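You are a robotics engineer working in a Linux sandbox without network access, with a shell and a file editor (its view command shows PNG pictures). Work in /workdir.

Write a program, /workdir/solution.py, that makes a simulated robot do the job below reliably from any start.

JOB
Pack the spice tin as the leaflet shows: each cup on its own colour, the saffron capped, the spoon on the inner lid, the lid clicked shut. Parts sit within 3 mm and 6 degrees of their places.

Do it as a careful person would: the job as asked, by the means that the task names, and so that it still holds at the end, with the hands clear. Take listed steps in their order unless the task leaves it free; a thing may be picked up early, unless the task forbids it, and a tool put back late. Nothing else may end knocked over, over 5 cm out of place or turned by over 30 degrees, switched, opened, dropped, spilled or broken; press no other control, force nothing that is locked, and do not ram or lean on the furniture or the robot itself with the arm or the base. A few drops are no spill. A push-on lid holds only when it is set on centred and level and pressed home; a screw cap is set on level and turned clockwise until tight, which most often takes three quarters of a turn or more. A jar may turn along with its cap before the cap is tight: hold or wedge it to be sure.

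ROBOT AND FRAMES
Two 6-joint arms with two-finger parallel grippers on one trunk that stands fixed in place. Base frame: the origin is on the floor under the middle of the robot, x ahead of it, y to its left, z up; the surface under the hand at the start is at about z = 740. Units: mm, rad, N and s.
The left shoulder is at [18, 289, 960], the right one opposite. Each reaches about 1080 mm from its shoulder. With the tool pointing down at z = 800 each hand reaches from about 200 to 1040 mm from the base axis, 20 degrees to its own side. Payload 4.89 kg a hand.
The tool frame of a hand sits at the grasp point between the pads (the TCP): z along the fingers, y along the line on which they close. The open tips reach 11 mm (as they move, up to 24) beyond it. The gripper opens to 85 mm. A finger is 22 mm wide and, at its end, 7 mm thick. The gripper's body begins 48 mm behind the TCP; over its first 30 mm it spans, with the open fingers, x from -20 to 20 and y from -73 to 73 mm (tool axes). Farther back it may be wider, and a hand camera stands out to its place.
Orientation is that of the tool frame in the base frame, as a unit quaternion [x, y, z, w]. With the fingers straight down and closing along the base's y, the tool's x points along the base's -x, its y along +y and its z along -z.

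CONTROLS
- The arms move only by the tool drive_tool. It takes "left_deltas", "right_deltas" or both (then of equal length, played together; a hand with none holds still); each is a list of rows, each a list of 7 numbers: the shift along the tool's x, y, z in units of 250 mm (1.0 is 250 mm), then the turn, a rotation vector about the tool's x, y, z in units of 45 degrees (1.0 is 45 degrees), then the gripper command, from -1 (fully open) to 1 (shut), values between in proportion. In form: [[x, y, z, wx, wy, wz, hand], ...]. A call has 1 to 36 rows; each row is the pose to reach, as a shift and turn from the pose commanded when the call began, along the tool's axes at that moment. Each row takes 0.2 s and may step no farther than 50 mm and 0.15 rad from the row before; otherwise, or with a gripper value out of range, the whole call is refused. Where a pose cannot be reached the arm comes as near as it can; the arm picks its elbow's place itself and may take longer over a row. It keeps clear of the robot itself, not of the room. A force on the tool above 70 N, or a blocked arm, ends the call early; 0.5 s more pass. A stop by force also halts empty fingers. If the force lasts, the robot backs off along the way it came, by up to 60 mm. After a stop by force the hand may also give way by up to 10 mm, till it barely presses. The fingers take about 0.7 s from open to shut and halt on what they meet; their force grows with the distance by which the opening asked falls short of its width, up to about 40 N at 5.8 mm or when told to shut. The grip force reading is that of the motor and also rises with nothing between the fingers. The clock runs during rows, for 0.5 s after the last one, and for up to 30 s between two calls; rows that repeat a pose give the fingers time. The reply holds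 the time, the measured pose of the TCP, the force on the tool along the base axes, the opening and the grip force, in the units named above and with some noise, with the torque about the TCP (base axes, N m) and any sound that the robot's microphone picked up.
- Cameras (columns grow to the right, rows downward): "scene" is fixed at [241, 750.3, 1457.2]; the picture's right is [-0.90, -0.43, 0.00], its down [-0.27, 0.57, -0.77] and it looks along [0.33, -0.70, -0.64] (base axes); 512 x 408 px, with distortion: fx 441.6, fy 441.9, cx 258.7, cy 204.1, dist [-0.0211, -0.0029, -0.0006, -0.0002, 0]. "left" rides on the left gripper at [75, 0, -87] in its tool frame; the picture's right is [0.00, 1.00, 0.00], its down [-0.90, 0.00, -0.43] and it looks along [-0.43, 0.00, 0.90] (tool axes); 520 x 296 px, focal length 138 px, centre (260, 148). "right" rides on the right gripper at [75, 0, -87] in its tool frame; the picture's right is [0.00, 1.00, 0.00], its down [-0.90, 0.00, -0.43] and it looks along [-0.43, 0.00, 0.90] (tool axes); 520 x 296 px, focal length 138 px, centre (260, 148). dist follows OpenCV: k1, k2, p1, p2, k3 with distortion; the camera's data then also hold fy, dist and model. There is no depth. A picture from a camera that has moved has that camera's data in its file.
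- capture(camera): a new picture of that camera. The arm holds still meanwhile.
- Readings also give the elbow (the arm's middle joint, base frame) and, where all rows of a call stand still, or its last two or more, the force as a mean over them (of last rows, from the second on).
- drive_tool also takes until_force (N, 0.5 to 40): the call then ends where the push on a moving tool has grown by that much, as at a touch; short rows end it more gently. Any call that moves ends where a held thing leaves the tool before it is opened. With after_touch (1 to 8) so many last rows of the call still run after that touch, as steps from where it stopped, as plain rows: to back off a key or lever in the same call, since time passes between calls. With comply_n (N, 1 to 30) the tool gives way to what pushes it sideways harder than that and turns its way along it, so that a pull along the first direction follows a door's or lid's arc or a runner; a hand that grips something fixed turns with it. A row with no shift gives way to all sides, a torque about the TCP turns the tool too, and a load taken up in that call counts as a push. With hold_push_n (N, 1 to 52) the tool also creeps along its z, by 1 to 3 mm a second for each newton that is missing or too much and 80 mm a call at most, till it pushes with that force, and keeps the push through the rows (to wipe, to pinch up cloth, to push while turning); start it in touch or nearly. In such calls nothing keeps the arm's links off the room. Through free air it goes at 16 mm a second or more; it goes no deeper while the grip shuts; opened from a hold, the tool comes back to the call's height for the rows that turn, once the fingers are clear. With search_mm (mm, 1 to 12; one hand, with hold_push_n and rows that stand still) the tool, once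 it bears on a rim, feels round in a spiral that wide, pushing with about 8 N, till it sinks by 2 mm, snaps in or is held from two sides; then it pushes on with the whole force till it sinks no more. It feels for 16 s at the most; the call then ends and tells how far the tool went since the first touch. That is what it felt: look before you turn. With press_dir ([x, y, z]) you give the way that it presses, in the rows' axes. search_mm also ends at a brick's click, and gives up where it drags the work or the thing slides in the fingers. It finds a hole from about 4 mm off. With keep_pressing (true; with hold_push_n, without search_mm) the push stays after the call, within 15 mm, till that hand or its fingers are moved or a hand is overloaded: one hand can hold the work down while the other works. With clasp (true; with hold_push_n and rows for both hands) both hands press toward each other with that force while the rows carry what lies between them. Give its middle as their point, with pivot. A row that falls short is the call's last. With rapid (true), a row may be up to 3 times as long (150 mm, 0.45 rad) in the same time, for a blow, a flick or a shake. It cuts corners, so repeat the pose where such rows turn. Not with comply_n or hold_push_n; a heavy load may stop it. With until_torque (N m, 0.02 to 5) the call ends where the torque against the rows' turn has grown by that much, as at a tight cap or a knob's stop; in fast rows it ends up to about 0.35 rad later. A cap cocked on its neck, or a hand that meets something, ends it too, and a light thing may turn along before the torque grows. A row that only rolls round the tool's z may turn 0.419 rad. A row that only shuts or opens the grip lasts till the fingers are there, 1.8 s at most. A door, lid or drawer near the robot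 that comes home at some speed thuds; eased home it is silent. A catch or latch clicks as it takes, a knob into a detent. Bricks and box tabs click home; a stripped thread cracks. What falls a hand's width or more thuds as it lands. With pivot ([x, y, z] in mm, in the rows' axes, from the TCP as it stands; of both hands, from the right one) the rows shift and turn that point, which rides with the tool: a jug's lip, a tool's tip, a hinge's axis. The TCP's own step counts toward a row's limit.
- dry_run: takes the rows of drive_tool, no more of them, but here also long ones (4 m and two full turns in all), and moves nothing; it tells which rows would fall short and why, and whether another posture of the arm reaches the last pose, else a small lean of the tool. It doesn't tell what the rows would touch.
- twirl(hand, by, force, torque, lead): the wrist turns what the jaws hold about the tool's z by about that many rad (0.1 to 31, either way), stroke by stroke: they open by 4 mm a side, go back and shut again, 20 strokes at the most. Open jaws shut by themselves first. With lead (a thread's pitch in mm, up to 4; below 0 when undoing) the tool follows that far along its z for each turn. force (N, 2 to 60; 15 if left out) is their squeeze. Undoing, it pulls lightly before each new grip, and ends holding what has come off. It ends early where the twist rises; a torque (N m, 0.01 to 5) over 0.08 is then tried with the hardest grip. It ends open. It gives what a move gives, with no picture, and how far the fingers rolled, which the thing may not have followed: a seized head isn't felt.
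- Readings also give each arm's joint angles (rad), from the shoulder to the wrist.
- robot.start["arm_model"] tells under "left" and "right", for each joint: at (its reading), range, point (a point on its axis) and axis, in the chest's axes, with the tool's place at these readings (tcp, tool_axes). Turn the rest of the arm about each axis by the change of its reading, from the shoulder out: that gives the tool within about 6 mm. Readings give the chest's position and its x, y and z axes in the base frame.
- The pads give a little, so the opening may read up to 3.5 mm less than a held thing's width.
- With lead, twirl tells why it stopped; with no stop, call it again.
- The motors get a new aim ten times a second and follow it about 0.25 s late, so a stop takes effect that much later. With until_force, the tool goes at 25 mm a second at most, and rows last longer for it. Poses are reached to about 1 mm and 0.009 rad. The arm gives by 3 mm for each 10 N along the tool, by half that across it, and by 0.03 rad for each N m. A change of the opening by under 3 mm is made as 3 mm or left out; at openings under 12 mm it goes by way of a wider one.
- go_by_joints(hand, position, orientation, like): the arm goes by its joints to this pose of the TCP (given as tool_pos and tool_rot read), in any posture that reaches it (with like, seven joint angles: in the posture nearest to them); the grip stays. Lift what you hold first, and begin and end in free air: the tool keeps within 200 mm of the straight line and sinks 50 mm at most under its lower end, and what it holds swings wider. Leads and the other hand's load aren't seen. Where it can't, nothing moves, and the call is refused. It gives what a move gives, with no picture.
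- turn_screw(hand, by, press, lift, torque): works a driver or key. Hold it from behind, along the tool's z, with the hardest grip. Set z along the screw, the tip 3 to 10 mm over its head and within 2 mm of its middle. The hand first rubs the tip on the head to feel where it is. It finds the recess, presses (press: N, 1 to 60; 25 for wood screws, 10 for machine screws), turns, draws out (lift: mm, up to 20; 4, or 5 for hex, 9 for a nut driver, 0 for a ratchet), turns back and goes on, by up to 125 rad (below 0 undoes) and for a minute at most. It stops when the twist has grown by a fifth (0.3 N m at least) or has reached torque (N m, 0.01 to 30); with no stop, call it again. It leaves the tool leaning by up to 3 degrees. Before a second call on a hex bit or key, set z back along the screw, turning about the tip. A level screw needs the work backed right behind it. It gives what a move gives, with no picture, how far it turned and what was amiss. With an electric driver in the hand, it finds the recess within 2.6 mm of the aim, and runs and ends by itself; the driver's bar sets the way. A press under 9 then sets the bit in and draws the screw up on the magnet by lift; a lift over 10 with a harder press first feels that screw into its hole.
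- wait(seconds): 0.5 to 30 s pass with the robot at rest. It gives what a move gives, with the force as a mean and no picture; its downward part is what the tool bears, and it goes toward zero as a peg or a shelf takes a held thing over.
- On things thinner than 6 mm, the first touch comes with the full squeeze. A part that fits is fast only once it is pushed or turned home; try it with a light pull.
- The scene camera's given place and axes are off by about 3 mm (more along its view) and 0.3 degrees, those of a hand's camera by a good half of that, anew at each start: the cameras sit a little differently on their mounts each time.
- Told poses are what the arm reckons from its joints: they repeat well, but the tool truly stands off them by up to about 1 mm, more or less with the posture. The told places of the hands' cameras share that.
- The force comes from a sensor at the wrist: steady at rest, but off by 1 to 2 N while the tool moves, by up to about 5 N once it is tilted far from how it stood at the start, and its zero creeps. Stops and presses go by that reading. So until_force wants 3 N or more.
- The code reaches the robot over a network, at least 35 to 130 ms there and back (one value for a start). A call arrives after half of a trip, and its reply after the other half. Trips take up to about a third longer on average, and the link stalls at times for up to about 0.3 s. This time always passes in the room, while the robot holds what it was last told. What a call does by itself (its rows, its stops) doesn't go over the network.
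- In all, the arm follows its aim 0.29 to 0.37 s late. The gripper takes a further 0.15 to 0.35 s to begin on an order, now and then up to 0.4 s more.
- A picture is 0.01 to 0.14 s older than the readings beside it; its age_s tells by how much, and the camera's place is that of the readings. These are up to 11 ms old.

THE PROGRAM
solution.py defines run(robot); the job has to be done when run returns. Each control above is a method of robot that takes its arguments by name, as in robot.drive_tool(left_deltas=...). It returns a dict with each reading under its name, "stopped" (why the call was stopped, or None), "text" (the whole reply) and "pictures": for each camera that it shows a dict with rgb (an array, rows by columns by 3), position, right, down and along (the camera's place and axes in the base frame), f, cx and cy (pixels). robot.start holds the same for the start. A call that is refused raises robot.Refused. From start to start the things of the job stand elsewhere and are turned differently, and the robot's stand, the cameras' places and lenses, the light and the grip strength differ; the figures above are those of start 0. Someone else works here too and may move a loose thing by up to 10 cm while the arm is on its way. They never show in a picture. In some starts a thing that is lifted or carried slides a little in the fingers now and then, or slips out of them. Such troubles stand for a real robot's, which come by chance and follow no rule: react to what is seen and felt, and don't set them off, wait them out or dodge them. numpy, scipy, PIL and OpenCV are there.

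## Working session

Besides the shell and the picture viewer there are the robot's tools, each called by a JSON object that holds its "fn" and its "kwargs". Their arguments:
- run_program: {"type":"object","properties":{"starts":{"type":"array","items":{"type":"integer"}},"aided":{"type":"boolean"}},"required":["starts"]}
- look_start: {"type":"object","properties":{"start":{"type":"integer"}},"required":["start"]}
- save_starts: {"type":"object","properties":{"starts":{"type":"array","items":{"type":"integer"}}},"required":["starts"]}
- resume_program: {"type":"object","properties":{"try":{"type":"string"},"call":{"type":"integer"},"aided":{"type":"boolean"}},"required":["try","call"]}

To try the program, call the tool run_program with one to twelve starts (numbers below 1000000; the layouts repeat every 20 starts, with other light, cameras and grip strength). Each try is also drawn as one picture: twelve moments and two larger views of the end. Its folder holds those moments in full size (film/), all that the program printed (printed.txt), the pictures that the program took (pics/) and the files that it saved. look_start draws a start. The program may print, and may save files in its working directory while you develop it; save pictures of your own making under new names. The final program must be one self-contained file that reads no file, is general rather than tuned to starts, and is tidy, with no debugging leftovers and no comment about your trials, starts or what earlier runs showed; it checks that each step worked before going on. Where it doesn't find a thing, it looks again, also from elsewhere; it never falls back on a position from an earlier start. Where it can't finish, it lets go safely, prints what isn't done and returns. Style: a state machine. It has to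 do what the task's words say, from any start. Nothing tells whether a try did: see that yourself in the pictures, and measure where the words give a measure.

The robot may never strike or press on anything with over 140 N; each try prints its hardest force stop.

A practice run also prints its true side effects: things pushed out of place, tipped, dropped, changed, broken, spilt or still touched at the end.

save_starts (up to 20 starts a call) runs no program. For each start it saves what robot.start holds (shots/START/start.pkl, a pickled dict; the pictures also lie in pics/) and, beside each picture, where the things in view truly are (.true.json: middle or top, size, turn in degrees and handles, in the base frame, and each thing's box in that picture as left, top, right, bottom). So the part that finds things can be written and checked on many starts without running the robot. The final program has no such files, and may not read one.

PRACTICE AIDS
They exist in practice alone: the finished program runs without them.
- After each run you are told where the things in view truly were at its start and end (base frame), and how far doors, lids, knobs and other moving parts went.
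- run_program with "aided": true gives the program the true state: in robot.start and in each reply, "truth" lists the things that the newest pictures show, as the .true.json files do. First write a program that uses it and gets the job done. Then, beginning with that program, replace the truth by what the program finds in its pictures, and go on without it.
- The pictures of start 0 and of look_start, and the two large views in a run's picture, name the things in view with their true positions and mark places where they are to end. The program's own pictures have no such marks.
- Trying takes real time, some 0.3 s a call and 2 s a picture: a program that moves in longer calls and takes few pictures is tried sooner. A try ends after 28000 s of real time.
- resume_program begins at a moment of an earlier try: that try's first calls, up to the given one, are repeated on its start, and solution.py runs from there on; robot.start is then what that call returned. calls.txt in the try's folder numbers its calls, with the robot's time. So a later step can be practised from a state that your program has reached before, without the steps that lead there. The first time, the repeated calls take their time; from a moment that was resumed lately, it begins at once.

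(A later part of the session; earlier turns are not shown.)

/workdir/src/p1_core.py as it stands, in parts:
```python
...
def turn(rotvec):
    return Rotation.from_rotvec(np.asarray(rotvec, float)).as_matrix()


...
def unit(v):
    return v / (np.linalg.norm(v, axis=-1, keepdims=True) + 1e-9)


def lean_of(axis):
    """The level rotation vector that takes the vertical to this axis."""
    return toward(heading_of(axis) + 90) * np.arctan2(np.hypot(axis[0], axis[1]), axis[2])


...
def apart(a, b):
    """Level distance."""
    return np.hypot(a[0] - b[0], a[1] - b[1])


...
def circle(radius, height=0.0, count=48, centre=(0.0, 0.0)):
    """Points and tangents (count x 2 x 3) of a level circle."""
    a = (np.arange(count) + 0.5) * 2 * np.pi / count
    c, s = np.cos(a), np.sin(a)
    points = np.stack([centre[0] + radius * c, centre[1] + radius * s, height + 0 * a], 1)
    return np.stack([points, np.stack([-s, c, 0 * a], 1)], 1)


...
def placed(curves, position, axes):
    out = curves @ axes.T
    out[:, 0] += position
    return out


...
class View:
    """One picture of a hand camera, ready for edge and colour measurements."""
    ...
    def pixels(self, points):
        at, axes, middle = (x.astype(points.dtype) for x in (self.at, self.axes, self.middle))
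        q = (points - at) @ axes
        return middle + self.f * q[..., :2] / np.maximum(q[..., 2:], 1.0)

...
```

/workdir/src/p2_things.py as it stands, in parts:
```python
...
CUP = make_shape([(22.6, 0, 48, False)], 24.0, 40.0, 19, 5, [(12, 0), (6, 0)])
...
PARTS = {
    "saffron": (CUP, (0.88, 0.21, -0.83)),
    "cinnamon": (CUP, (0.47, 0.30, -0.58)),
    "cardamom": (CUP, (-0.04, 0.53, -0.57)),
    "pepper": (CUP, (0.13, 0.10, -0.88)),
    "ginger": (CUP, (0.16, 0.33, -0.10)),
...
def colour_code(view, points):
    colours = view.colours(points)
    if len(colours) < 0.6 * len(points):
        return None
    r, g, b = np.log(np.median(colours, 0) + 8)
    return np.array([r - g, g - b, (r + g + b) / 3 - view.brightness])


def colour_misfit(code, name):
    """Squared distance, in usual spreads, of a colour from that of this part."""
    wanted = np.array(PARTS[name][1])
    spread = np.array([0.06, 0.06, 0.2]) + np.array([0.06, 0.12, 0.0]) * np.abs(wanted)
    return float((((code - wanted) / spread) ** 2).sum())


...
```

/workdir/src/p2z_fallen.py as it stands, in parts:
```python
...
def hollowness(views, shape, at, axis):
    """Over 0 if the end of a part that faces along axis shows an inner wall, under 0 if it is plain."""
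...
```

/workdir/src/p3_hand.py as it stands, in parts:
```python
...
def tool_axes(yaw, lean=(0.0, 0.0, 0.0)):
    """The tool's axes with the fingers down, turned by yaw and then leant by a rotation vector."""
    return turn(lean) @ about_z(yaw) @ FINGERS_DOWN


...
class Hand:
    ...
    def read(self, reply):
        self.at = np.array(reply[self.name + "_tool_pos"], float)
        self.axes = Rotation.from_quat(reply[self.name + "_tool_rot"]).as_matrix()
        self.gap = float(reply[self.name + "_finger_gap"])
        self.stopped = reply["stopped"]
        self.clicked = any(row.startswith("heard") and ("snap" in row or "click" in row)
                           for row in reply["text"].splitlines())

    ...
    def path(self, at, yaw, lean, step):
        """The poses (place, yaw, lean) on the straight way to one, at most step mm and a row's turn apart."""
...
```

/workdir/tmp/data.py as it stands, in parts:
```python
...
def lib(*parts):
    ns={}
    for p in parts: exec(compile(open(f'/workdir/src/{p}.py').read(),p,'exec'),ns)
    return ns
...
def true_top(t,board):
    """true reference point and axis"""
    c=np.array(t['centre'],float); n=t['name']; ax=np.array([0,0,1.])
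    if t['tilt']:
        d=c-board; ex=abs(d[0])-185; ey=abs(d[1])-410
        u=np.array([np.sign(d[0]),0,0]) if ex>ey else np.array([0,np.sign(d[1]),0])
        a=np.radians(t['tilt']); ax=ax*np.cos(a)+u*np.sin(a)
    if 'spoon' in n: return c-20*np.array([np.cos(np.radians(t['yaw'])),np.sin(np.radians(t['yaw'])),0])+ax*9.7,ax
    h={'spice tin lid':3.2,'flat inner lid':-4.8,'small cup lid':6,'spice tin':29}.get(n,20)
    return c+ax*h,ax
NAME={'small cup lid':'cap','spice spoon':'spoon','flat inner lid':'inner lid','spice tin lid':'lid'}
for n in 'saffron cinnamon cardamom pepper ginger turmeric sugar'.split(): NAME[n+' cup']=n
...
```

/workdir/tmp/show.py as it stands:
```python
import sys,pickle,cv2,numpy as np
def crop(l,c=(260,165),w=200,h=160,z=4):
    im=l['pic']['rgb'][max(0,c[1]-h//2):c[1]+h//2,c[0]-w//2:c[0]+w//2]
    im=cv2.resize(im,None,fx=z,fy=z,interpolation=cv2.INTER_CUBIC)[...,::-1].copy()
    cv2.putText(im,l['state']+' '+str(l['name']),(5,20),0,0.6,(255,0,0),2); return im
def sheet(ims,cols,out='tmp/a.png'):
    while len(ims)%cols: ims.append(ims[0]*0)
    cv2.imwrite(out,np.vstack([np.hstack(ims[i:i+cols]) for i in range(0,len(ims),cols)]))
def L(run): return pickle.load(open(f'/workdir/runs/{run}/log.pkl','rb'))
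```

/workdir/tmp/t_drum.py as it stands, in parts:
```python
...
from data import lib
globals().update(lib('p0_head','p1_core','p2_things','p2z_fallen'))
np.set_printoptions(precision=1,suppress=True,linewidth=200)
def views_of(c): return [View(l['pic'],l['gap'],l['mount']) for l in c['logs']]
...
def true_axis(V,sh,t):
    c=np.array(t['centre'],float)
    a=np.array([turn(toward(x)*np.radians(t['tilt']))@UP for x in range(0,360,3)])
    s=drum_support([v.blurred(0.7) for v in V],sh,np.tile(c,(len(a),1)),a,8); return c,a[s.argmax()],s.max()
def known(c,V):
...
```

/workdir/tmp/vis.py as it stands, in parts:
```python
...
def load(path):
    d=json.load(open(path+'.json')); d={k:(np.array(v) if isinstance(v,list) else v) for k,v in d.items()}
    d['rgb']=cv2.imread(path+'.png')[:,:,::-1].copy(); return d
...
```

```bash
cd /workdir && grep -n "fallen\|DROP\|hand_over\|set_down\|could_go" runs/018_start61/debug.txt runs/018_start72/debug.txt | sed 's/array(//' | cut -c1-220; cat tmp/s3.py; cat tmp/hol.py
```

```text
runs/018_start61/debug.txt:5:    could_go [474.7 378.2 785.6] -90 [ -0.2 -18.5   0. ] False
runs/018_start61/debug.txt:8:    set_down call 56 swing 19
runs/018_start61/debug.txt:9:    could_go [557.7 290.1 778.8] 0 [-0.  18.5 -0. ] True
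runs/018_start61/debug.txt:12:    fallen pic 25 ([555.8, 289.3, 770. ]), 'tilt 0 sc 0.70') TRUE [557. 290. 770.] tilt 0 yaw 24.0 z [750.0, 790.0]
runs/018_start61/debug.txt:16:    DROP r 81 [635.5  71.6 863.3]
runs/018_start61/debug.txt:19:    fallen pic 31 ([652.1,  64.6, 778.1]), 'tilt 13 sc 0.55') TRUE [659.  65. 774.] tilt 0 yaw 31.0 z [754.0, 794.0]
runs/018_start61/debug.txt:20:    fallen pic 35 ([656.5,  67.4, 773.8]), 'tilt 6 sc 0.62') TRUE [659.  65. 774.] tilt 0 yaw 31.0 z [754.0, 794.0]
runs/018_start61/debug.txt:30:    DROP r 91 [723.5 -73.6 844.2]
runs/018_start61/debug.txt:33:    fallen pic 50 ([719.9, -31.8, 775.3]), 'tilt 174 sc 0.55') TRUE [720. -32. 774.] tilt 180 yaw -99.0 z [768.0, 781.0]
runs/018_start61/debug.txt:34:    fallen pic 54 ([720.1, -33.7, 775.7]), 'tilt 171 sc 0.55') TRUE [720. -32. 774.] tilt 180 yaw -99.0 z [768.0, 781.0]
runs/018_start61/debug.txt:38:    hand_over call 187 swing 171
runs/018_start61/debug.txt:40:    set_down call 198 swing 0
runs/018_start61/debug.txt:43:    fallen pic 63 ([573.6, 249.8, 756.2]), 'tilt 0 sc 0.66') TRUE [575. 250. 756.] tilt 0 yaw -76.0 z [750.0, 763.0]
runs/018_start61/debug.txt:56:    DROP r 96 [620.4 -57.  863.7]
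runs/018_start61/debug.txt:58:    set_down call 270 swing 0
runs/018_start61/debug.txt:61:    fallen pic 81 ([ 557.1, -250.4,  770. ]), 'tilt 0 sc 0.75') TRUE [ 557. -250.  770.] tilt 0 yaw 171.0 z [750.0, 790.0]
runs/018_start61/debug.txt:77:    DROP r 105 [644.1 -84.  864.9]
runs/018_start61/debug.txt:80:    fallen pic 105 ([ 629.3, -109.8,  774. ]), 'tilt 90 sc 0.52') TRUE [ 631. -108.  774.] tilt 90 yaw 151.0 z [745.0, 803.0]
runs/018_start61/debug.txt:81:    fallen pic 109 ([ 629.3, -109.2,  774. ]), 'tilt 90 sc 0.54') TRUE [ 631. -108.  774.] tilt 90 yaw 151.0 z [745.0, 803.0]
runs/018_start61/debug.txt:85:    hand_over call 399 swing 90
runs/018_start61/debug.txt:87:    set_down call 410 swing 0
runs/018_start61/debug.txt:90:    fallen pic 118 ([ 554.9, -110. ,  770. ]), 'tilt 180 sc 0.52') TRUE [ 555. -110.  770.] tilt 180 yaw 75.0 z [750.0, 790.0]
runs/018_start61/debug.txt:94:    hand_over call 442 swing 180
runs/018_start61/debug.txt:96:    set_down call 455 swing 0
runs/018_start61/debug.txt:99:    fallen pic 127 ([ 555.6, -111.6,  770. ]), 'tilt 0 sc 0.72') TRUE [ 555. -111.  770.] tilt 0 yaw 165.0 z [750.0, 790.0]
runs/018_start61/debug.txt:122:    DROP r 105 [684.6 115.  863.5]
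runs/018_start61/debug.txt:125:    fallen pic 160 ([680.4, 143.7, 774. ]), 'tilt 90 sc 0.48') TRUE [682. 144. 774.] tilt 90 yaw 7.0 z [746.0, 802.0]
runs/018_start61/debug.txt:126:    fallen pic 164 ([680.3, 145.1, 774. ]), 'tilt 90 sc 0.48') TRUE [682. 144. 774.] tilt 90 yaw 7.0 z [746.0, 802.0]
runs/018_start61/debug.txt:128:    could_go [680.8 145.1 783. ] 97 [-0.4  3.1  0. ] True
runs/018_start61/debug.txt:131:    hand_over call 625 swing 90
runs/018_start61/debug.txt:133:    set_down call 638 swing 0
runs/018_start61/debug.txt:136:    fallen pic 173 ([ 554.7, -109.6,  770. ]), 'tilt 0 sc 0.52') TRUE [ 556. -109.  770.] tilt 0 yaw -163.0 z [750.0, 790.0]
runs/018_start61/debug.txt:154:    DROP r 108 [582.8  26.4 867.2]
runs/018_start61/debug.txt:157:    fallen pic 200 ([603.3,  14.1, 820.4]), 'tilt 59 sc 0.62') TRUE [607.5  12.3 810. ] tilt 59 yaw 151.0 z [775.0, 844.0]
runs/018_start61/debug.txt:158:    fallen pic 204 ([603.4,  13.7, 820.5]), 'tilt 61 sc 0.65') TRUE [607.5  12.3 810. ] tilt 59 yaw 151.0 z [775.0, 844.0]
runs/018_start61/debug.txt:160:    could_go [609.1  19.9 840.8] -83 [-16.7  15.3   0. ] True
runs/018_start61/debug.txt:163:    set_down call 776 swing 45
runs/018_start61/debug.txt:164:    could_go [ 545.6 -105.1  775.3] -90 [44.7  0.  -0. ] True
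runs/018_start61/debug.txt:167:    fallen pic 212 ([547.3, -91.4, 759.8]), 'tilt 0 sc 0.76') TRUE [546.8 -90.2 760. ] tilt 0 yaw 126.0 z [750.0, 769.0]
runs/018_start61/debug.txt:175:    could_go [781.6 390.9 810. ] 0 [-4.2  1.8  0. ] True
runs/018_start72/debug.txt:7:    DROP r 111 [540.2 160.  863.8]
runs/018_start72/debug.txt:10:    fallen pic 22 ([508.6, 159. , 774. ]), 'tilt 90 sc 0.50') TRUE [509. 159. 774.] tilt 90 yaw 67.0 z [742.0, 806.0]
runs/018_start72/debug.txt:11:    fallen pic 26 ([508.7, 159.5, 774. ]), 'tilt 90 sc 0.50') TRUE [509. 159. 774.] tilt 90 yaw 67.0 z [742.0, 806.0]
runs/018_start72/debug.txt:15:    hand_over call 87 swing 90
runs/018_start72/debug.txt:17:    set_down call 98 swing 0
runs/018_start72/debug.txt:20:    fallen pic 35 ([615.6, -69.1, 770. ]), 'tilt 180 sc 0.47') TRUE [616. -71. 770.] tilt 180 yaw 90.0 z [750.0, 790.0]
runs/018_start72/debug.txt:24:    hand_over call 129 swing 180
runs/018_start72/debug.txt:26:    set_down call 140 swing 0
runs/018_start72/debug.txt:29:    fallen pic 44 ([615. , -70.1, 770. ]), 'tilt 0 sc 0.66') TRUE [615. -71. 770.] tilt 0 yaw 30.0 z [750.0, 790.0]
runs/018_start72/debug.txt:39:    DROP r 94 [595.  193.7 844.5]
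runs/018_start72/debug.txt:42:    fallen pic 59 ([616.6, 155.8, 775. ]), 'tilt 175 sc 0.63') TRUE [616. 155. 774.] tilt 180 yaw 91.0 z [768.0, 781.0]
runs/018_start72/debug.txt:43:    fallen pic 63 ([615.6, 156.1, 775.9]), 'tilt 177 sc 0.67') TRUE [616. 155. 774.] tilt 180 yaw 91.0 z [768.0, 781.0]
runs/018_start72/debug.txt:47:    hand_over call 234 swing 177
runs/018_start72/debug.txt:49:    set_down call 247 swing 0
runs/018_start72/debug.txt:52:    fallen pic 72 ([615.4, -69.5, 756.2]), 'tilt 0 sc 0.65') TRUE [615. -70. 756.] tilt 0 yaw -3.0 z [750.0, 763.0]
runs/018_start72/debug.txt:64:    DROP r 76 [608.2  42.3 862.2]
runs/018_start72/debug.txt:67:    fallen pic 87 ([608.2,  55.4, 782.1]), 'tilt 107 sc 0.43') TRUE [608.  54. 782.] tilt 73 yaw 122.0 z [747.0, 817.0]
runs/018_start72/debug.txt:68:    fallen pic 91 ([608.3,  55.4, 782.8]), 'tilt 107 sc 0.43') TRUE [608.  54. 782.] tilt 73 yaw 122.0 z [747.0, 817.0]
runs/018_start72/debug.txt:70:    could_go [609.2  55.2 791.7] -103 [1.2 5.2 0. ] True
runs/018_start72/debug.txt:73:    hand_over call 344 swing 107
runs/018_start72/debug.txt:75:    set_down call 358 swing 0
runs/018_start72/debug.txt:78:    fallen pic 100 ([614.4, -68.6, 770. ]), 'tilt 180 sc 0.50') TRUE [614. -70. 770.] tilt 180 yaw -71.0 z [750.0, 790.0]
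runs/018_start72/debug.txt:82:    hand_over call 390 swing 180
runs/018_start72/debug.txt:84:    set_down call 402 swing 0
runs/018_start72/debug.txt:87:    fallen pic 109 ([614.8, -69.9, 770. ]), 'tilt 0 sc 0.67') TRUE [615. -71. 770.] tilt 0 yaw -169.0 z [750.0, 790.0]
runs/018_start72/debug.txt:101:    could_go [ 427.7 -282.3  786.4] -90 [  0.1 -15.5   0. ] True
runs/018_start72/debug.txt:104:    DROP r 71 [593.6  56.5 862.8]
runs/018_start72/debug.txt:107:    fallen pic 133 ([605.9,  54. , 785.5]), 'tilt 35 sc 0.59') TRUE [606.  53. 783.] tilt 36 yaw -114.0 z [748.0, 819.0]
runs/018_start72/debug.txt:108:    fallen pic 137 ([606.4,  55. , 782.9]), 'tilt 36 sc 0.61') TRUE [606.  53. 783.] tilt 36 yaw -114.0 z [748.0, 819.0]
runs/018_start72/debug.txt:110:    could_go [617.4  60.8 800.2] 50 [-16.9  31.8   0. ] False
runs/018_start72/debug.txt:111:    could_go [610.5  55.9 797.3] -141 [-3.8 16.1  0. ] True
runs/018_start72/debug.txt:114:    set_down call 534 swing 20
runs/018_start72/debug.txt:115:    could_go [613.7 -74.4 784.6] -120 [ 17.6 -10.2  -0. ] True
runs/018_start72/debug.txt:118:    fallen pic 146 ([615.4, -70.5, 770. ]), 'tilt 0 sc 0.68') TRUE [615. -71. 770.] tilt 0 yaw -100.0 z [750.0, 790.0]
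runs/018_start72/debug.txt:132:    could_go [ 427.2 -113.8  786.2] -90 [ -0.7 -14.2   0. ] True
runs/018_start72/debug.txt:141:    DROP r 114 [716.7 196.4 863.2]
runs/018_start72/debug.txt:144:    fallen pic 179 ([732. , 197.5, 774. ]), 'tilt 90 sc 0.55') TRUE [733. 197. 774.] tilt 90 yaw -50.0 z [747.0, 801.0]
runs/018_start72/debug.txt:145:    fallen pic 183 ([733.9, 197.8, 774. ]), 'tilt 90 sc 0.49') TRUE [733. 197. 774.] tilt 90 yaw -50.0 z [747.0, 801.0]
runs/018_start72/debug.txt:149:    hand_over call 697 swing 90
runs/018_start72/debug.txt:151:    set_down call 710 swing 0
runs/018_start72/debug.txt:154:    fallen pic 192 ([615. , -69.3, 770. ]), 'tilt 180 sc 0.51') TRUE [615. -71. 770.] tilt 180 yaw 39.0 z [750.0, 790.0]
runs/018_start72/debug.txt:158:    hand_over call 742 swing 180
runs/018_start72/debug.txt:160:    set_down call 755 swing 0
runs/018_start72/debug.txt:163:    fallen pic 201 ([615.8, -68.9, 770. ]), 'tilt 0 sc 0.60') TRUE [616. -70. 770.] tilt 0 yaw 81.0 z [750.0, 790.0]
runs/018_start72/debug.txt:181:    DROP r 114 [539.1  55.7 866.4]
runs/018_start72/debug.txt:184:    fallen pic 228 ([640.6, 110.5, 808.7]), 'tilt 10 sc 0.56') TRUE [275.1 -11.2  10. ] tilt 0 yaw -117.0 z [0.0, 20.0]
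runs/018_start72/debug.txt:185:    fallen pic 232 ([640.6, 111.6, 815.4]), 'tilt 32 sc 0.56') TRUE [275.1 -11.2  10. ] tilt 0 yaw -117.0 z [0.0, 20.0]
runs/018_start72/debug.txt:187:    could_go [633.2  97.1 856. ] 54 [-23.   21.9   0. ] True
runs/018_start72/debug.txt:191:    fallen pic 237 ([640.3, 111.2, 815.8]), 'tilt 27 sc 0.58') TRUE [275.1 -11.2  10. ] tilt 0 yaw -117.0 z [0.0, 20.0]
runs/018_start72/debug.txt:193:    could_go [603.5 123.1 837.3] -34 [ 17.1 -15.4   0. ] True
runs/018_start72/debug.txt:197:    fallen pic 242 ([640. , 111.3, 815.7]), 'tilt 35 sc 0.56') TRUE [275.1 -11.2  10. ] tilt 0 yaw -117.0 z [0.0, 20.0]
runs/018_start72/debug.txt:201:    fallen pic 246 ([640. , 111.5, 816.6]), 'tilt 37 sc 0.55') TRUE [275.1 -11.2  10. ] tilt 0 yaw -117.0 z [0.0, 20.0]
runs/018_start72/debug.txt:205:    fallen pic 250 ([640.4, 110.7, 813.8]), 'tilt 29 sc 0.57') TRUE [275.1 -11.2  10. ] tilt 0 yaw -117.0 z [0.0, 20.0]
runs/018_start72/debug.txt:209:    fallen pic 254 ([640.3, 111.4, 815.2]), 'tilt 32 sc 0.56') TRUE [275.1 -11.2  10. ] tilt 0 yaw -117.0 z [0.0, 20.0]
runs/018_start72/debug.txt:211:    could_go [641.   77.8 843.1] -63 [  5.1 -31.3   0. ] True
runs/018_start72/debug.txt:215:    fallen pic 259 ([639.6, 112.1, 817.1]), 'tilt 38 sc 0.55') TRUE [275.1 -11.2  10. ] tilt 0 yaw -117.0 z [0.0, 20.0]
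runs/018_start72/debug.txt:217:    could_go [651.3 116.9 858.9] 42 [ 30.2 -23.1   0. ] True
runs/018_start72/debug.txt:221:    fallen pic 264 ([640.6, 107.8, 808.9]), 'tilt 10 sc 0.57') TRUE [275.1 -11.2  10. ] tilt 0 yaw -117.0 z [0.0, 20.0]
runs/018_start72/debug.txt:226:    fallen pic 269 ([638.6, 110.1, 808.7]), 'tilt 2 sc 0.56') TRUE [275.1 -11.2  10. ] tilt 0 yaw -117.0 z [0.0, 20.0]
runs/018_start72/debug.txt:228:    could_go [662.6 128.6 845.1] 31 [  0.8 -10.5   0. ] True
runs/018_start72/debug.txt:232:    fallen pic 274 ([639.7, 111.5, 815.8]), 'tilt 35 sc 0.56') TRUE [275.1 -11.2  10. ] tilt 0 yaw -117.0 z [0.0, 20.0]
runs/018_start72/debug.txt:234:    could_go [648.9 121.5 857.4] 42 [ 21.9 -27.5   0. ] False
import sys; sys.path.insert(0,'tmp')
from t_drum import *
from show import sheet
C=pickle.load(open(sys.argv[2] if len(sys.argv)>2 else 'tmp/fall.pkl','rb'))
def cr(v,at,r=54,z=3):
    u=v.pixels(np.array(at,float)); M=np.array([[z,0,r*z-z*u[0]],[0,z,r*z-z*u[1]]]); return cv2.warpAffine(v.rgb,M,(2*r*z,2*r*z),flags=cv2.INTER_CUBIC).clip(0,255).astype(np.uint8)[...,::-1].copy()
ims=[]
for k in eval(sys.argv[1]):
    V=views_of(C[k])
    for v in V: ims.append(cr(v,C[k]['t']['centre'])); cv2.putText(ims[-1],str(k),(5,20),0,0.6,(255,0,0),2)
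sheet(ims,len(V) if len(V)>3 else 3)
import sys,glob; sys.path.insert(0,'tmp')
from drum import *
def arc(views,R,depth,at,axis,margin=3):
    floor=placed(circle(R-2,-depth,64),at,turn(lean_of(axis))); tot=w=0
    for v in views:
        ray=v.at-floor[:,0]; th=floor[:,0]+ray*(depth/np.maximum(ray@axis,1e-3))[:,None]
        vis=np.linalg.norm(th-at,axis=1)<R-margin-1
        if vis.sum()>2:
            s,seen=v.support(floor[vis]); k=vis.mean()*seen; tot+=k*s; w+=k
    return tot/(w+1e-6),w
if __name__=='__main__':
    res={}
    for f in sorted(glob.glob('runs/015_*/log.pkl')):
        L=pickle.load(open(f,'rb'))
        for i,l in enumerate(L):
            if l['state']=='pick' and L[i-1]['state']=='locate' and PARTS[l['name']][0] in (CUP,CAP,SPOON):
                at,ax,yaw=l['loose'][l['name']]; sh=PARTS[l['name']][0]; n=l['name']
                if n=='cap' and l['truth']['small cup lid']['tilt']>90: n='flipped'
                V=[View(x['pic'],85,x['mount']) for x in L[i-3:i]]
                res.setdefault(n,[]).append([arc(V,sh.radius,d,at,ax)[0] for d in range(4,21,2)])
    np.set_printoptions(precision=2)
    print('depth',list(range(4,21,2)))
    for n,r in res.items(): r=np.array(r); print(n,len(r),'\n  min',r.min(0),'\n  med',np.median(r,0),'\n  max',r.max(0))
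```

```bash
cd /workdir && cat > tmp/s4.py <<'E'
import sys; sys.path.insert(0,'tmp')
from show import *
from data import lib
globals().update(lib('p0_head','p1_core','p2_things','p2z_fallen'))
N={'cap': 'small cup lid', 'spoon': 'spice spoon', 'inner lid': 'flat inner lid', 'lid': 'spice tin lid'}
ims=[]
cache={}
for run,i in eval(sys.argv[1]):
    if run not in cache: cache[run]=L(run)
    for l in cache[run][i:i+4]:
        v=View(l['pic'],l['gap'],l['mount']); t=l['truth'][N.get(l['name'],l['name']+' cup')]
        u=np.round(v.pixels(np.array(t['centre'],float))).astype(int)
        im=cv2.copyMakeBorder(l['pic']['rgb'],60,60,60,60,cv2.BORDER_CONSTANT)
        u=np.clip(u,0,[519,295])
        im=im[u[1]+20:u[1]+100,u[0]+20:u[0]+100]
        im=cv2.resize(im,None,fx=4,fy=4,interpolation=cv2.INTER_CUBIC)[...,::-1].copy()
        cv2.putText(im,'%s %d %s'%(run[4:],i,l['name']),(5,20),0,0.5,(255,0,0),1); ims.append(im)
sheet(ims,4)
E
python3 tmp/s4.py "[('018_start61',109),('018_start61',164),('018_start72',26),('018_start72',91),('018_start72',183)]"
```

```text
(no output)
```

View /workdir/tmp/a.png

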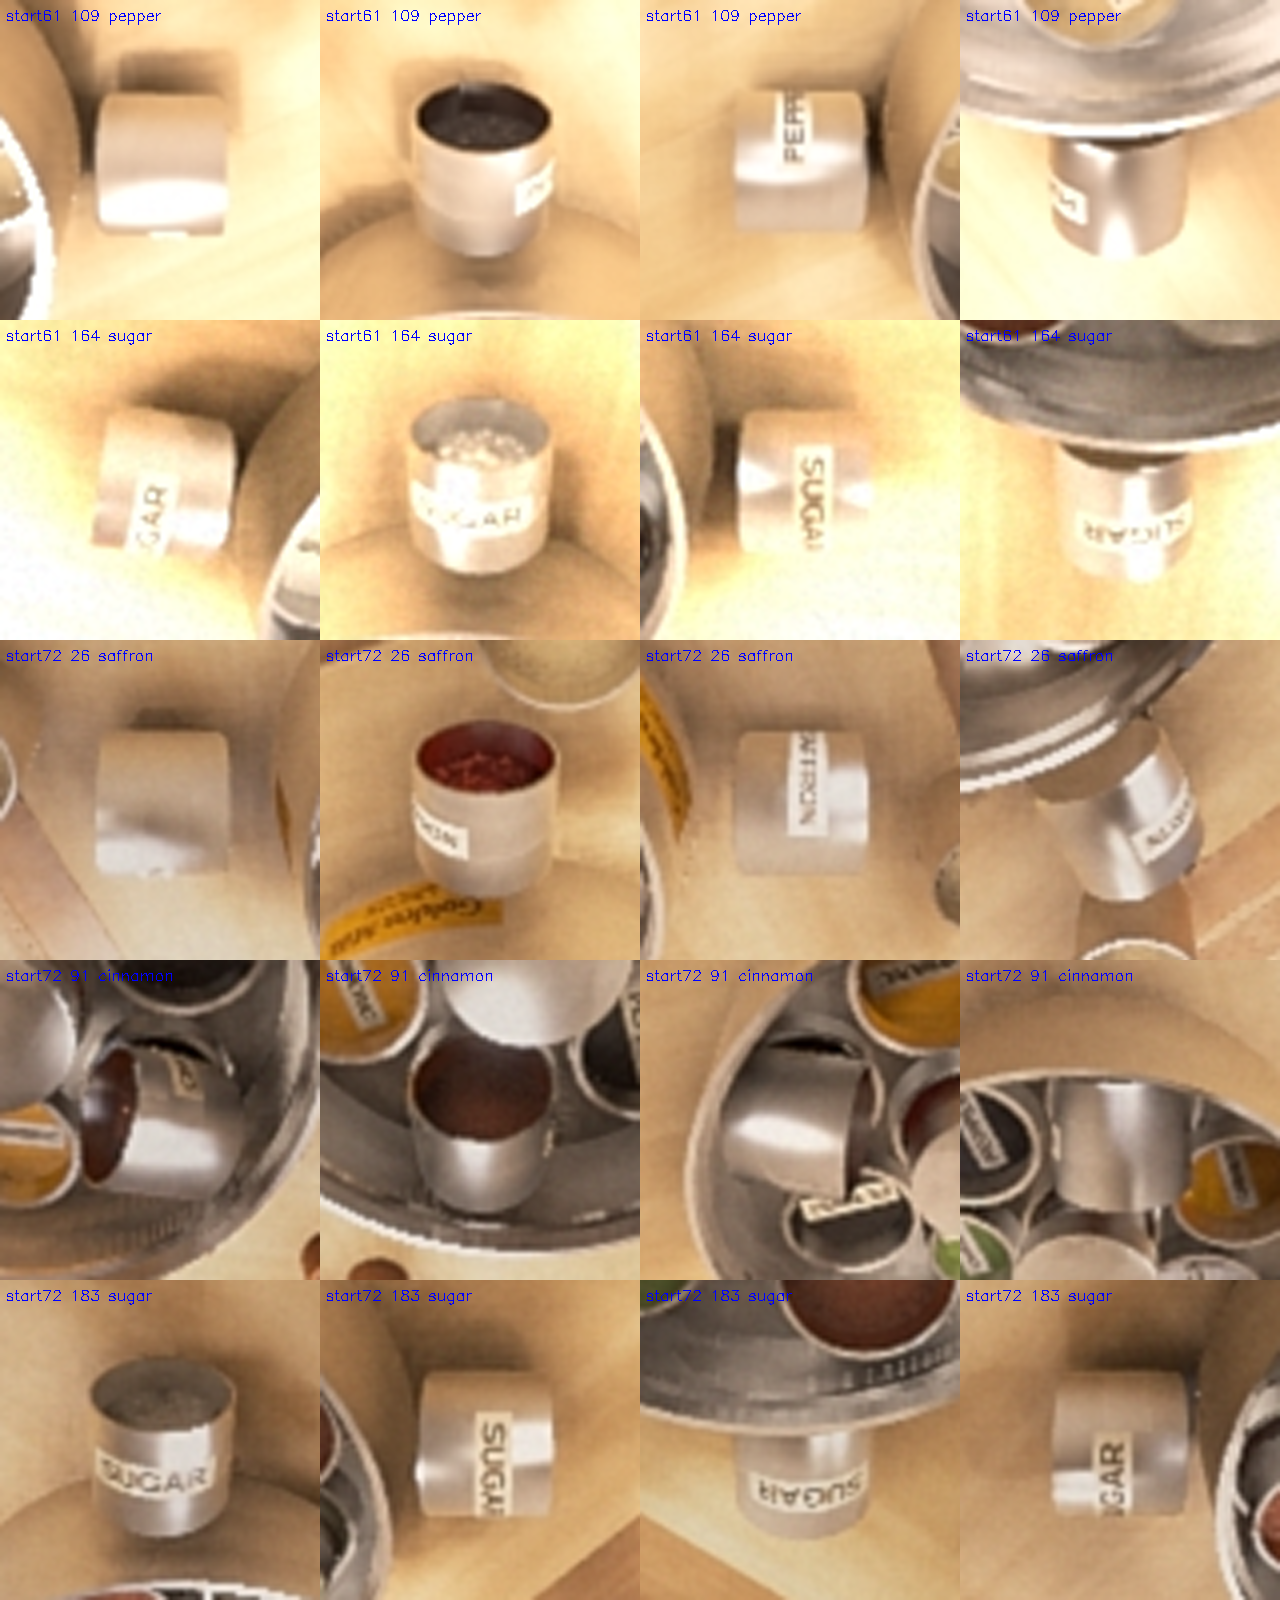

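```bash
cd /workdir && cat > tmp/fallset4.py <<'E'
"""builds tmp/fall4.pkl: every call of find_fallen in the given runs, with its views"""
import sys,glob,pickle,re; sys.path.insert(0,'tmp')
import numpy as np
N={'cap': 'small cup lid', 'spoon': 'spice spoon', 'inner lid': 'flat inner lid', 'lid': 'spice tin lid'}
cases=[]
for d in sorted(sum([glob.glob('runs/%s_start*'%r) for r in sys.argv[1:]],[])):
    idx=[int(m) for m in re.findall(r'fallen pic (\d+)',open(d+'/debug.txt').read())]
    if not idx: continue
    L=pickle.load(open(d+'/log.pkl','rb'))
    for i in idx:
        n=4 if L[i]['upset'] else 3
        l=L[i]; t=L[i+n-1]['truth'].get(N.get(l['name'],l['name']+' cup'))
        cases.append(dict(run=d[5:],i=i,name=l['name'],t=t,logs=[{k:v for k,v in x.items() if k!='truth'} for x in L[i:i+n]],truth=L[i+n-1]['truth']))
pickle.dump(cases,open('tmp/fall4.pkl','wb'))
print(len(cases))
E
python3 tmp/fallset4.py 018
cat > tmp/t_end.py <<'E'
import sys; sys.path.insert(0,'tmp')
from t_drum import *
np.set_printoptions(precision=2)
out=[]
for fn in ('tmp/fall.pkl','tmp/fall4.pkl'):
    C=pickle.load(open(fn,'rb'))
    for k,c in enumerate(C):
        sh=PARTS[c['name']][0]
        if sh is not CUP or c['t']['tilt']<30: continue
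        V=views_of(c); tin,others=known(c,V)
        m,a,s=true_axis(V,sh,c['t'])
        if apart(m,np.mean([l['at'] for l in c['logs']],0))>60: continue
        out.append((fn,k,c['name'],m,a,tin,others))
        print(fn[4:9],k,c['run'][4:],c['name'],'tilt',c['t']['tilt'],'r %.0f s %.2f'%(apart(m,tin.at),s))
        for way in (a,-a):
            at=m+way*20
            row=[]
            for v in V:
                cs=unit(v.at-at)@way
                if cs>0.15:
                    code=colour_code(v,placed(np.concatenate([circle(14,0,12),circle(7,0,12)]),at,turn(lean_of(way)))[:,0])
                    row.append('cos %.2f %s'%(cs,code))
            print('    hol %.2f'%hollowness(V,sh,at,way),row)
E
python3 tmp/t_end.py
```

```text
46
fall. 3 start11 cinnamon tilt 62 r 60 s 0.50
    hol 0.04 ['cos 0.76 [ 0.36  0.22 -0.68]', 'cos 0.18 [ 0.21  0.1  -0.65]']
    hol 0.00 []
fall. 8 start11 cinnamon tilt 62 r 60 s 0.50
    hol 0.06 ['cos 0.77 [ 0.38  0.22 -0.66]', 'cos 0.17 [ 0.2   0.07 -0.67]']
    hol 0.00 []
fall. 27 start58 pepper tilt 84 r 61 s 0.52
    hol -0.17 ['cos 0.37 [ 0.12  0.13 -0.9 ]']
    hol 0.00 []
fall. 30 start60 ginger tilt 90 r 130 s 0.41
    hol 0.00 ['cos 0.19 [ 0.25  0.32 -0.47]']
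    hol 0.00 []
fall. 31 start60 ginger tilt 90 r 130 s 0.45
    hol 0.00 []
    hol 0.26 ['cos 0.31 [ 0.23  0.34 -0.56]']
fall. 32 start60 turmeric tilt 90 r 132 s 0.42
    hol 0.06 ['cos 0.20 [ 0.25  0.32 -0.26]']
    hol 0.00 []
fall. 33 start60 turmeric tilt 90 r 132 s 0.50
    hol 0.00 []
    hol 0.17 ['cos 0.31 [ 0.36  0.47 -0.56]']
fall. 36 start61 cinnamon tilt 105 r 65 s 0.41
    hol 0.00 []
    hol -0.12 ['cos 0.50 [ 0.11  0.08 -0.75]', 'cos 0.37 [ 0.09  0.07 -0.01]']
fall. 37 start61 cinnamon tilt 105 r 65 s 0.47
    hol 0.00 []
    hol -0.02 ['cos 0.40 [ 0.1   0.08 -0.64]']
fall. 38 start61 cardamom tilt 89 r 129 s 0.32
    hol 0.00 []
    hol 0.40 ['cos 0.32 [ 0.23  0.22 -0.35]', 'cos 0.23 [ 0.23  0.38 -0.59]']
fall. 39 start61 cardamom tilt 89 r 129 s 0.52
    hol 0.30 ['cos 0.33 [ 0.11  0.43 -0.97]']
    hol 0.00 []
fall. 40 start61 pepper tilt 90 r 120 s 0.35
    hol 0.24 ['cos 0.29 [ 0.08  0.07 -0.08]']
    hol 0.00 []
fall. 41 start61 pepper tilt 90 r 120 s 0.40
    hol 0.19 ['cos 0.30 [ 0.18  0.18 -0.5 ]']
    hol 0.00 ['cos 0.17 [ 0.11  0.08 -0.22]']
fall. 42 start61 ginger tilt 90 r 141 s 0.53
    hol 0.22 ['cos 0.33 [ 0.25  0.36 -0.31]']
    hol 0.00 []
fall. 43 start61 ginger tilt 90 r 141 s 0.53
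    hol 0.13 ['cos 0.30 [ 0.26  0.37 -0.31]']
    hol 0.26 ['cos 0.32 [ 0.23  0.37 -0.59]']
fall. 44 start61 turmeric tilt 90 r 141 s 0.46
    hol 0.00 []
    hol 0.27 ['cos 0.30 [ 0.28  0.35 -0.53]']
fall. 45 start61 turmeric tilt 90 r 141 s 0.56
    hol -0.16 ['cos 0.34 [ 0.35  0.42 -0.82]']
    hol 0.14 ['cos 0.23 [ 0.28  0.37 -0.41]']
fall. 46 start61 sugar tilt 90 r 138 s 0.56
    hol 0.00 []
    hol 0.38 ['cos 0.34 [ 0.26  0.37 -0.64]']
fall. 47 start61 sugar tilt 90 r 138 s 0.52
    hol 0.00 ['cos 0.17 [ 0.19  0.21 -0.68]']
    hol 0.33 ['cos 0.31 [ 0.26  0.37 -0.5 ]']
fall. 54 start62 pepper tilt 71 r 65 s 0.59
    hol -0.14 ['cos 0.42 [ 0.15  0.14 -1.3 ]']
    hol 0.00 []
fall. 55 start62 pepper tilt 71 r 65 s 0.55
    hol -0.10 ['cos 0.55 [ 0.19  0.17 -1.49]']
    hol 0.00 []
fall. 56 start62 ginger tilt 90 r 139 s 0.49
    hol 0.24 ['cos 0.33 [ 0.23  0.35 -0.28]']
    hol 0.00 []
fall. 57 start62 ginger tilt 90 r 139 s 0.56
    hol 0.15 ['cos 0.31 [ 0.25  0.36 -0.36]']
    hol 0.05 ['cos 0.27 [ 0.23  0.37 -0.43]']
fall. 58 start62 turmeric tilt 90 r 143 s 0.46
    hol 0.00 []
    hol 0.29 ['cos 0.31 [ 0.24  0.38 -0.41]']
fall. 59 start62 turmeric tilt 90 r 143 s 0.52
    hol -0.02 ['cos 0.31 [ 0.37  0.52 -0.73]']
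    hol 0.15 ['cos 0.24 [ 0.26  0.39 -0.38]']
fall. 60 start62 sugar tilt 90 r 139 s 0.46
    hol 0.00 []
    hol 0.14 ['cos 0.30 [ 0.23  0.34 -0.38]']
fall. 61 start62 sugar tilt 90 r 139 s 0.46
    hol 0.14 ['cos 0.23 [ 0.19  0.22 -0.72]']
    hol 0.07 ['cos 0.26 [ 0.24  0.36 -0.35]']
fall. 70 start69 cinnamon tilt 88 r 58 s 0.57
    hol 0.00 []
    hol 0.30 ['cos 0.33 [ 0.08  0.09 -0.79]']
fall. 71 start69 cinnamon tilt 88 r 58 s 0.46
    hol 0.00 ['cos 0.16 [ 0.36  0.24 -1.1 ]', 'cos 0.16 [ 0.29  0.2  -1.13]']
    hol 0.18 ['cos 0.27 [ 0.07  0.08 -0.39]']
fall. 72 start69 cardamom tilt 75 r 125 s 0.46
    hol -0.11 ['cos 0.44 [ 0.03  0.5  -0.84]']
    hol 0.00 []
fall. 73 start69 cardamom tilt 75 r 125 s 0.47
    hol -0.02 ['cos 0.56 [ 0.    0.55 -0.8 ]']
    hol 0.00 []
fall. 74 start69 pepper tilt 90 r 140 s 0.43
    hol 0.00 ['cos 0.18 [ 0.2   0.32 -0.1 ]']
    hol 0.00 []
fall. 75 start69 pepper tilt 90 r 140 s 0.50
    hol 0.00 []
    hol 0.18 ['cos 0.30 [ 0.17  0.13 -1.22]']
fall. 76 start69 ginger tilt 90 r 139 s 0.43
    hol 0.00 []
    hol 0.16 ['cos 0.26 [ 0.31  0.43 -0.79]', 'cos 0.17 [ 0.29  0.4  -0.61]']
fall. 77 start69 ginger tilt 90 r 139 s 0.48
    hol 0.15 ['cos 0.27 [ 0.26  0.39 -0.59]']
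    hol 0.10 ['cos 0.21 [ 0.31  0.44 -0.74]']
fall. 78 start69 turmeric tilt 90 r 143 s 0.41
    hol 0.00 []
    hol 0.19 ['cos 0.30 [ 0.23  0.34 -0.4 ]']
fall. 79 start69 turmeric tilt 90 r 143 s 0.47
    hol 0.04 ['cos 0.19 [ 0.36  0.47 -1.04]']
    hol 0.13 ['cos 0.27 [ 0.22  0.33 -0.23]']
fall. 80 start69 sugar tilt 90 r 141 s 0.40
    hol 0.00 []
    hol 0.15 ['cos 0.29 [ 0.29  0.41 -0.58]']
fall. 81 start69 sugar tilt 90 r 141 s 0.49
    hol 0.07 ['cos 0.32 [ 0.17  0.21 -0.58]']
    hol 0.09 ['cos 0.24 [ 0.3   0.44 -0.51]']
fall. 86 start72 cinnamon tilt 82 r 64 s 0.50
    hol 0.03 ['cos 0.23 [ 0.13  0.08 -0.47]']
    hol 0.00 []
fall. 87 start72 cinnamon tilt 82 r 64 s 0.52
    hol 0.05 ['cos 0.40 [ 0.32  0.12 -1.21]']
    hol 0.00 []
fall. 88 start72 cardamom tilt 90 r 141 s 0.50
    hol 0.19 ['cos 0.29 [ 0.26  0.3  -0.4 ]']
    hol 0.00 []
fall. 89 start72 cardamom tilt 90 r 141 s 0.49
    hol 0.07 ['cos 0.24 [ 0.26  0.31 -0.29]']
    hol 0.19 ['cos 0.25 [ 0.1   0.21 -0.58]']
fall. 90 start72 pepper tilt 90 r 140 s 0.42
    hol 0.05 ['cos 0.20 [ 0.2   0.23 -0.24]']
    hol 0.00 []
fall. 91 start72 pepper tilt 90 r 140 s 0.44
    hol 0.00 []
    hol 0.13 ['cos 0.30 [ 0.11  0.07 -0.85]']
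fall. 92 start72 ginger tilt 90 r 137 s 0.52
    hol 0.23 ['cos 0.29 [ 0.31  0.39 -0.61]']
    hol 0.00 []
fall. 93 start72 ginger tilt 90 r 137 s 0.52
    hol 0.11 ['cos 0.22 [ 0.31  0.38 -0.46]']
    hol 0.27 ['cos 0.33 [ 0.24  0.32 -0.45]']
fall. 94 start72 turmeric tilt 90 r 126 s 0.46
    hol 0.00 []
    hol 0.13 ['cos 0.23 [ 0.08  0.08 -0.01]']
fall. 95 start72 turmeric tilt 90 r 126 s 0.57
    hol 0.18 ['cos 0.28 [ 0.39  0.58 -1.11]']
    hol 0.00 ['cos 0.18 [ 0.18  0.15 -0.38]']
fall. 96 start72 sugar tilt 90 r 137 s 0.41
    hol 0.00 []
    hol 0.15 ['cos 0.21 [ 0.27  0.34 -0.49]', 'cos 0.21 [ 0.29  0.39 -0.5 ]']
fall. 97 start72 sugar tilt 90 r 137 s 0.42
    hol 0.33 ['cos 0.31 [ 0.22  0.22 -0.75]']
    hol 0.00 []
fall. 102 start77 pepper tilt 63 r 60 s 0.55
    hol -0.21 ['cos 0.58 [ 0.16  0.12 -1.09]']
    hol 0.00 []
fall. 103 start77 pepper tilt 63 r 60 s 0.54
    hol 0.11 ['cos 0.69 [ 0.15  0.1  -1.11]']
    hol 0.00 []
fall. 104 start77 ginger tilt 90 r 130 s 0.52
    hol 0.00 []
    hol 0.46 ['cos 0.34 [ 0.13  0.13 -0.16]']
fall. 105 start77 ginger tilt 90 r 130 s 0.57
    hol 0.00 []
    hol 0.31 ['cos 0.34 [ 0.17  0.15 -0.47]']
fall. 106 start77 turmeric tilt 90 r 127 s 0.37
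    hol 0.00 []
    hol 0.35 ['cos 0.31 [ 0.09  0.08 -0.21]']
fall. 107 start77 turmeric tilt 90 r 127 s 0.51
    hol 0.00 []
    hol 0.46 ['cos 0.33 [ 0.11  0.09 -0.31]']
fall. 108 start77 sugar tilt 90 r 140 s 0.51
    hol 0.21 ['cos 0.32 [ 0.3   0.39 -0.7 ]']
    hol 0.00 []
fall. 109 start77 sugar tilt 90 r 140 s 0.56
    hol 0.09 ['cos 0.29 [ 0.31  0.4  -0.64]']
    hol 0.07 ['cos 0.19 [ 0.16  0.15 -0.61]']
fall4 7 start61 pepper tilt 90 r 132 s 0.46
    hol 0.46 ['cos 0.40 [ 0.16  0.14 -0.34]', 'cos 0.17 [ 0.25  0.3  -0.4 ]']
    hol 0.10 ['cos 0.21 [ 0.19  0.21 -0.77]']
fall4 8 start61 pepper tilt 90 r 132 s 0.48
    hol 0.22 ['cos 0.48 [ 0.12  0.15 -0.1 ]']
    hol 0.08 ['cos 0.51 [ 0.22  0.16 -1.28]']
fall4 9 start61 pepper tilt 180 r 180 s 0.49
    hol 0.00 []
    hol -0.79 ['cos 0.77 [0.1  0.1  0.04]', 'cos 0.77 [0.04 0.04 0.21]', 'cos 0.77 [0.12 0.14 0.12]', 'cos 0.78 [0.09 0.09 0.18]']
fall4 11 start61 sugar tilt 90 r 134 s 0.40
    hol 0.47 ['cos 0.47 [ 0.15  0.17 -0.58]']
    hol 0.19 ['cos 0.26 [ 0.17  0.18 -0.53]']
fall4 12 start61 sugar tilt 90 r 134 s 0.42
    hol 0.20 ['cos 0.50 [ 0.14  0.13 -0.36]']
    hol 0.25 ['cos 0.50 [ 0.15  0.18 -0.35]']
fall4 17 start72 saffron tilt 90 r 139 s 0.46
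    hol 0.17 ['cos 0.21 [ 0.28  0.33 -0.32]', 'cos 0.38 [ 0.25  0.27 -0.55]']
    hol 0.13 ['cos 0.25 [ 0.47  0.16 -0.92]']
fall4 18 start72 saffron tilt 90 r 139 s 0.46
    hol 0.11 ['cos 0.46 [ 0.26  0.26 -0.35]']
    hol -0.08 ['cos 0.52 [ 0.86  0.26 -1.25]']
fall4 19 start72 saffron tilt 180 r 184 s 0.42
    hol 0.00 []
    hol -0.98 ['cos 0.76 [ 0.17  0.12 -0.18]', 'cos 0.75 [0.13 0.12 0.07]', 'cos 0.76 [0.13 0.16 0.14]', 'cos 0.77 [ 0.18  0.18 -0.16]']
fall4 24 start72 cinnamon tilt 73 r 66 s 0.44
    hol 0.07 ['cos 0.60 [ 0.45  0.26 -1.37]', 'cos 0.34 [ 0.14  0.04 -0.44]']
    hol 0.00 []
fall4 25 start72 cinnamon tilt 73 r 66 s 0.47
    hol 0.08 ['cos 0.39 [ 0.38  0.18 -1.22]', 'cos 0.75 [ 0.42  0.23 -1.19]']
    hol 0.07 ['cos 0.20 [ 0.23  0.31 -0.13]']
fall4 26 start72 cinnamon tilt 180 r 183 s 0.44
    hol 0.00 []
    hol -0.93 ['cos 0.76 [ 0.16  0.11 -0.17]', 'cos 0.75 [0.13 0.12 0.1 ]', 'cos 0.76 [0.13 0.15 0.12]', 'cos 0.77 [ 0.16  0.16 -0.1 ]']
fall4 28 start72 pepper tilt 36 r 67 s 0.57
    hol 1.08 ['cos 0.96 [ 0.2   0.08 -1.24]', 'cos 0.82 [ 0.23  0.12 -1.35]', 'cos 0.38 [ 0.13  0.1  -0.95]', 'cos 0.48 [ 0.26  0.13 -1.5 ]']
    hol 0.00 []
fall4 29 start72 pepper tilt 36 r 67 s 0.55
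    hol 0.25 ['cos 0.63 [ 0.21  0.1  -1.41]', 'cos 0.24 [ 0.11  0.05 -0.83]', 'cos 0.58 [ 0.19  0.18 -1.51]', 'cos 1.00 [ 0.19  0.1  -1.26]']
    hol 0.00 []
fall4 31 start72 sugar tilt 90 r 127 s 0.52
    hol 0.32 ['cos 0.18 [ 0.27  0.23 -0.8 ]', 'cos 0.31 [ 0.2   0.2  -0.72]']
    hol 0.54 ['cos 0.28 [ 0.13  0.11 -0.2 ]', 'cos 0.30 [ 0.14  0.14 -0.19]']
fall4 32 start72 sugar tilt 90 r 127 s 0.44
    hol -0.15 ['cos 0.51 [ 0.2   0.22 -0.73]']
    hol 0.11 ['cos 0.51 [ 0.13  0.11 -0.3 ]']
fall4 33 start72 sugar tilt 180 r 184 s 0.44
    hol 0.00 []
    hol -0.94 ['cos 0.76 [ 0.17  0.12 -0.18]', 'cos 0.75 [0.13 0.11 0.09]', 'cos 0.76 [0.13 0.16 0.11]', 'cos 0.77 [ 0.16  0.16 -0.11]']
```

```bash
cd /workdir && cat > tmp/t_ho.py <<'E'
import sys; sys.path.insert(0,'tmp')
from show import *
from data import lib
globals().update(lib('p0_head','p1_core','p2_things','p2z_fallen'))
np.set_printoptions(precision=2,suppress=True)
ims=[]
for run in sys.argv[1:]:
    LL=L(run)
    for i,l in enumerate(LL):
        if l['state']=='hand_over':
            v=View(l['pic'],l['gap'],l['mount']); sh=PARTS[l['name']][0]
            h=1.3 if sh is CUP else 10
            at=v.tool_at+v.tool_axes[:,2]*h; ax=-v.tool_axes[:,2]
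            code=colour_code(v,placed(sh.patch,at,turn(lean_of(ax)))[:,0])
            print(run,i,l['name'],'hol %.2f'%hollowness([v],sh,at,ax),code,'misfit %.1f'%colour_misfit(code,l['name']), 'cap %.1f'%colour_misfit(code,'cap'))
            ims.append(crop(l,(260,180),160,130,2))
sheet(ims,4)
E
python3 tmp/t_ho.py 018_start61 018_start72
```

```text
018_start61 59 cap hol -0.22 [ 0.13  0.17 -0.06] misfit 2.1 cap 2.1
018_start61 114 pepper hol -0.18 [0.1  0.15 0.17] misfit 28.2 cap 1.0
018_start61 123 pepper hol -0.06 [ 0.21  0.24 -1.62] misfit 18.7 cap 79.9
018_start61 169 sugar hol 0.23 [ 0.14  0.15 -0.35] misfit 3.8 cap 6.1
018_start72 31 saffron hol -0.18 [ 0.12  0.13 -0.06] misfit 61.0 cap 1.1
018_start72 40 saffron hol 0.24 [ 1.    0.28 -1.65] misfit 18.5 cap 283.5
018_start72 68 cap hol -0.16 [ 0.13  0.12 -0.13] misfit 1.6 cap 1.6
018_start72 96 cinnamon hol -0.17 [ 0.12  0.13 -0.14] misfit 23.5 cap 1.8
018_start72 105 cinnamon hol 0.04 [ 0.54  0.36 -1.51] misfit 22.7 cap 128.0
018_start72 188 sugar hol -0.17 [ 0.12  0.13 -0.1 ] misfit 0.6 cap 1.4
018_start72 197 sugar hol 0.52 [ 0.14  0.2  -0.77] misfit 15.9 cap 20.7
```

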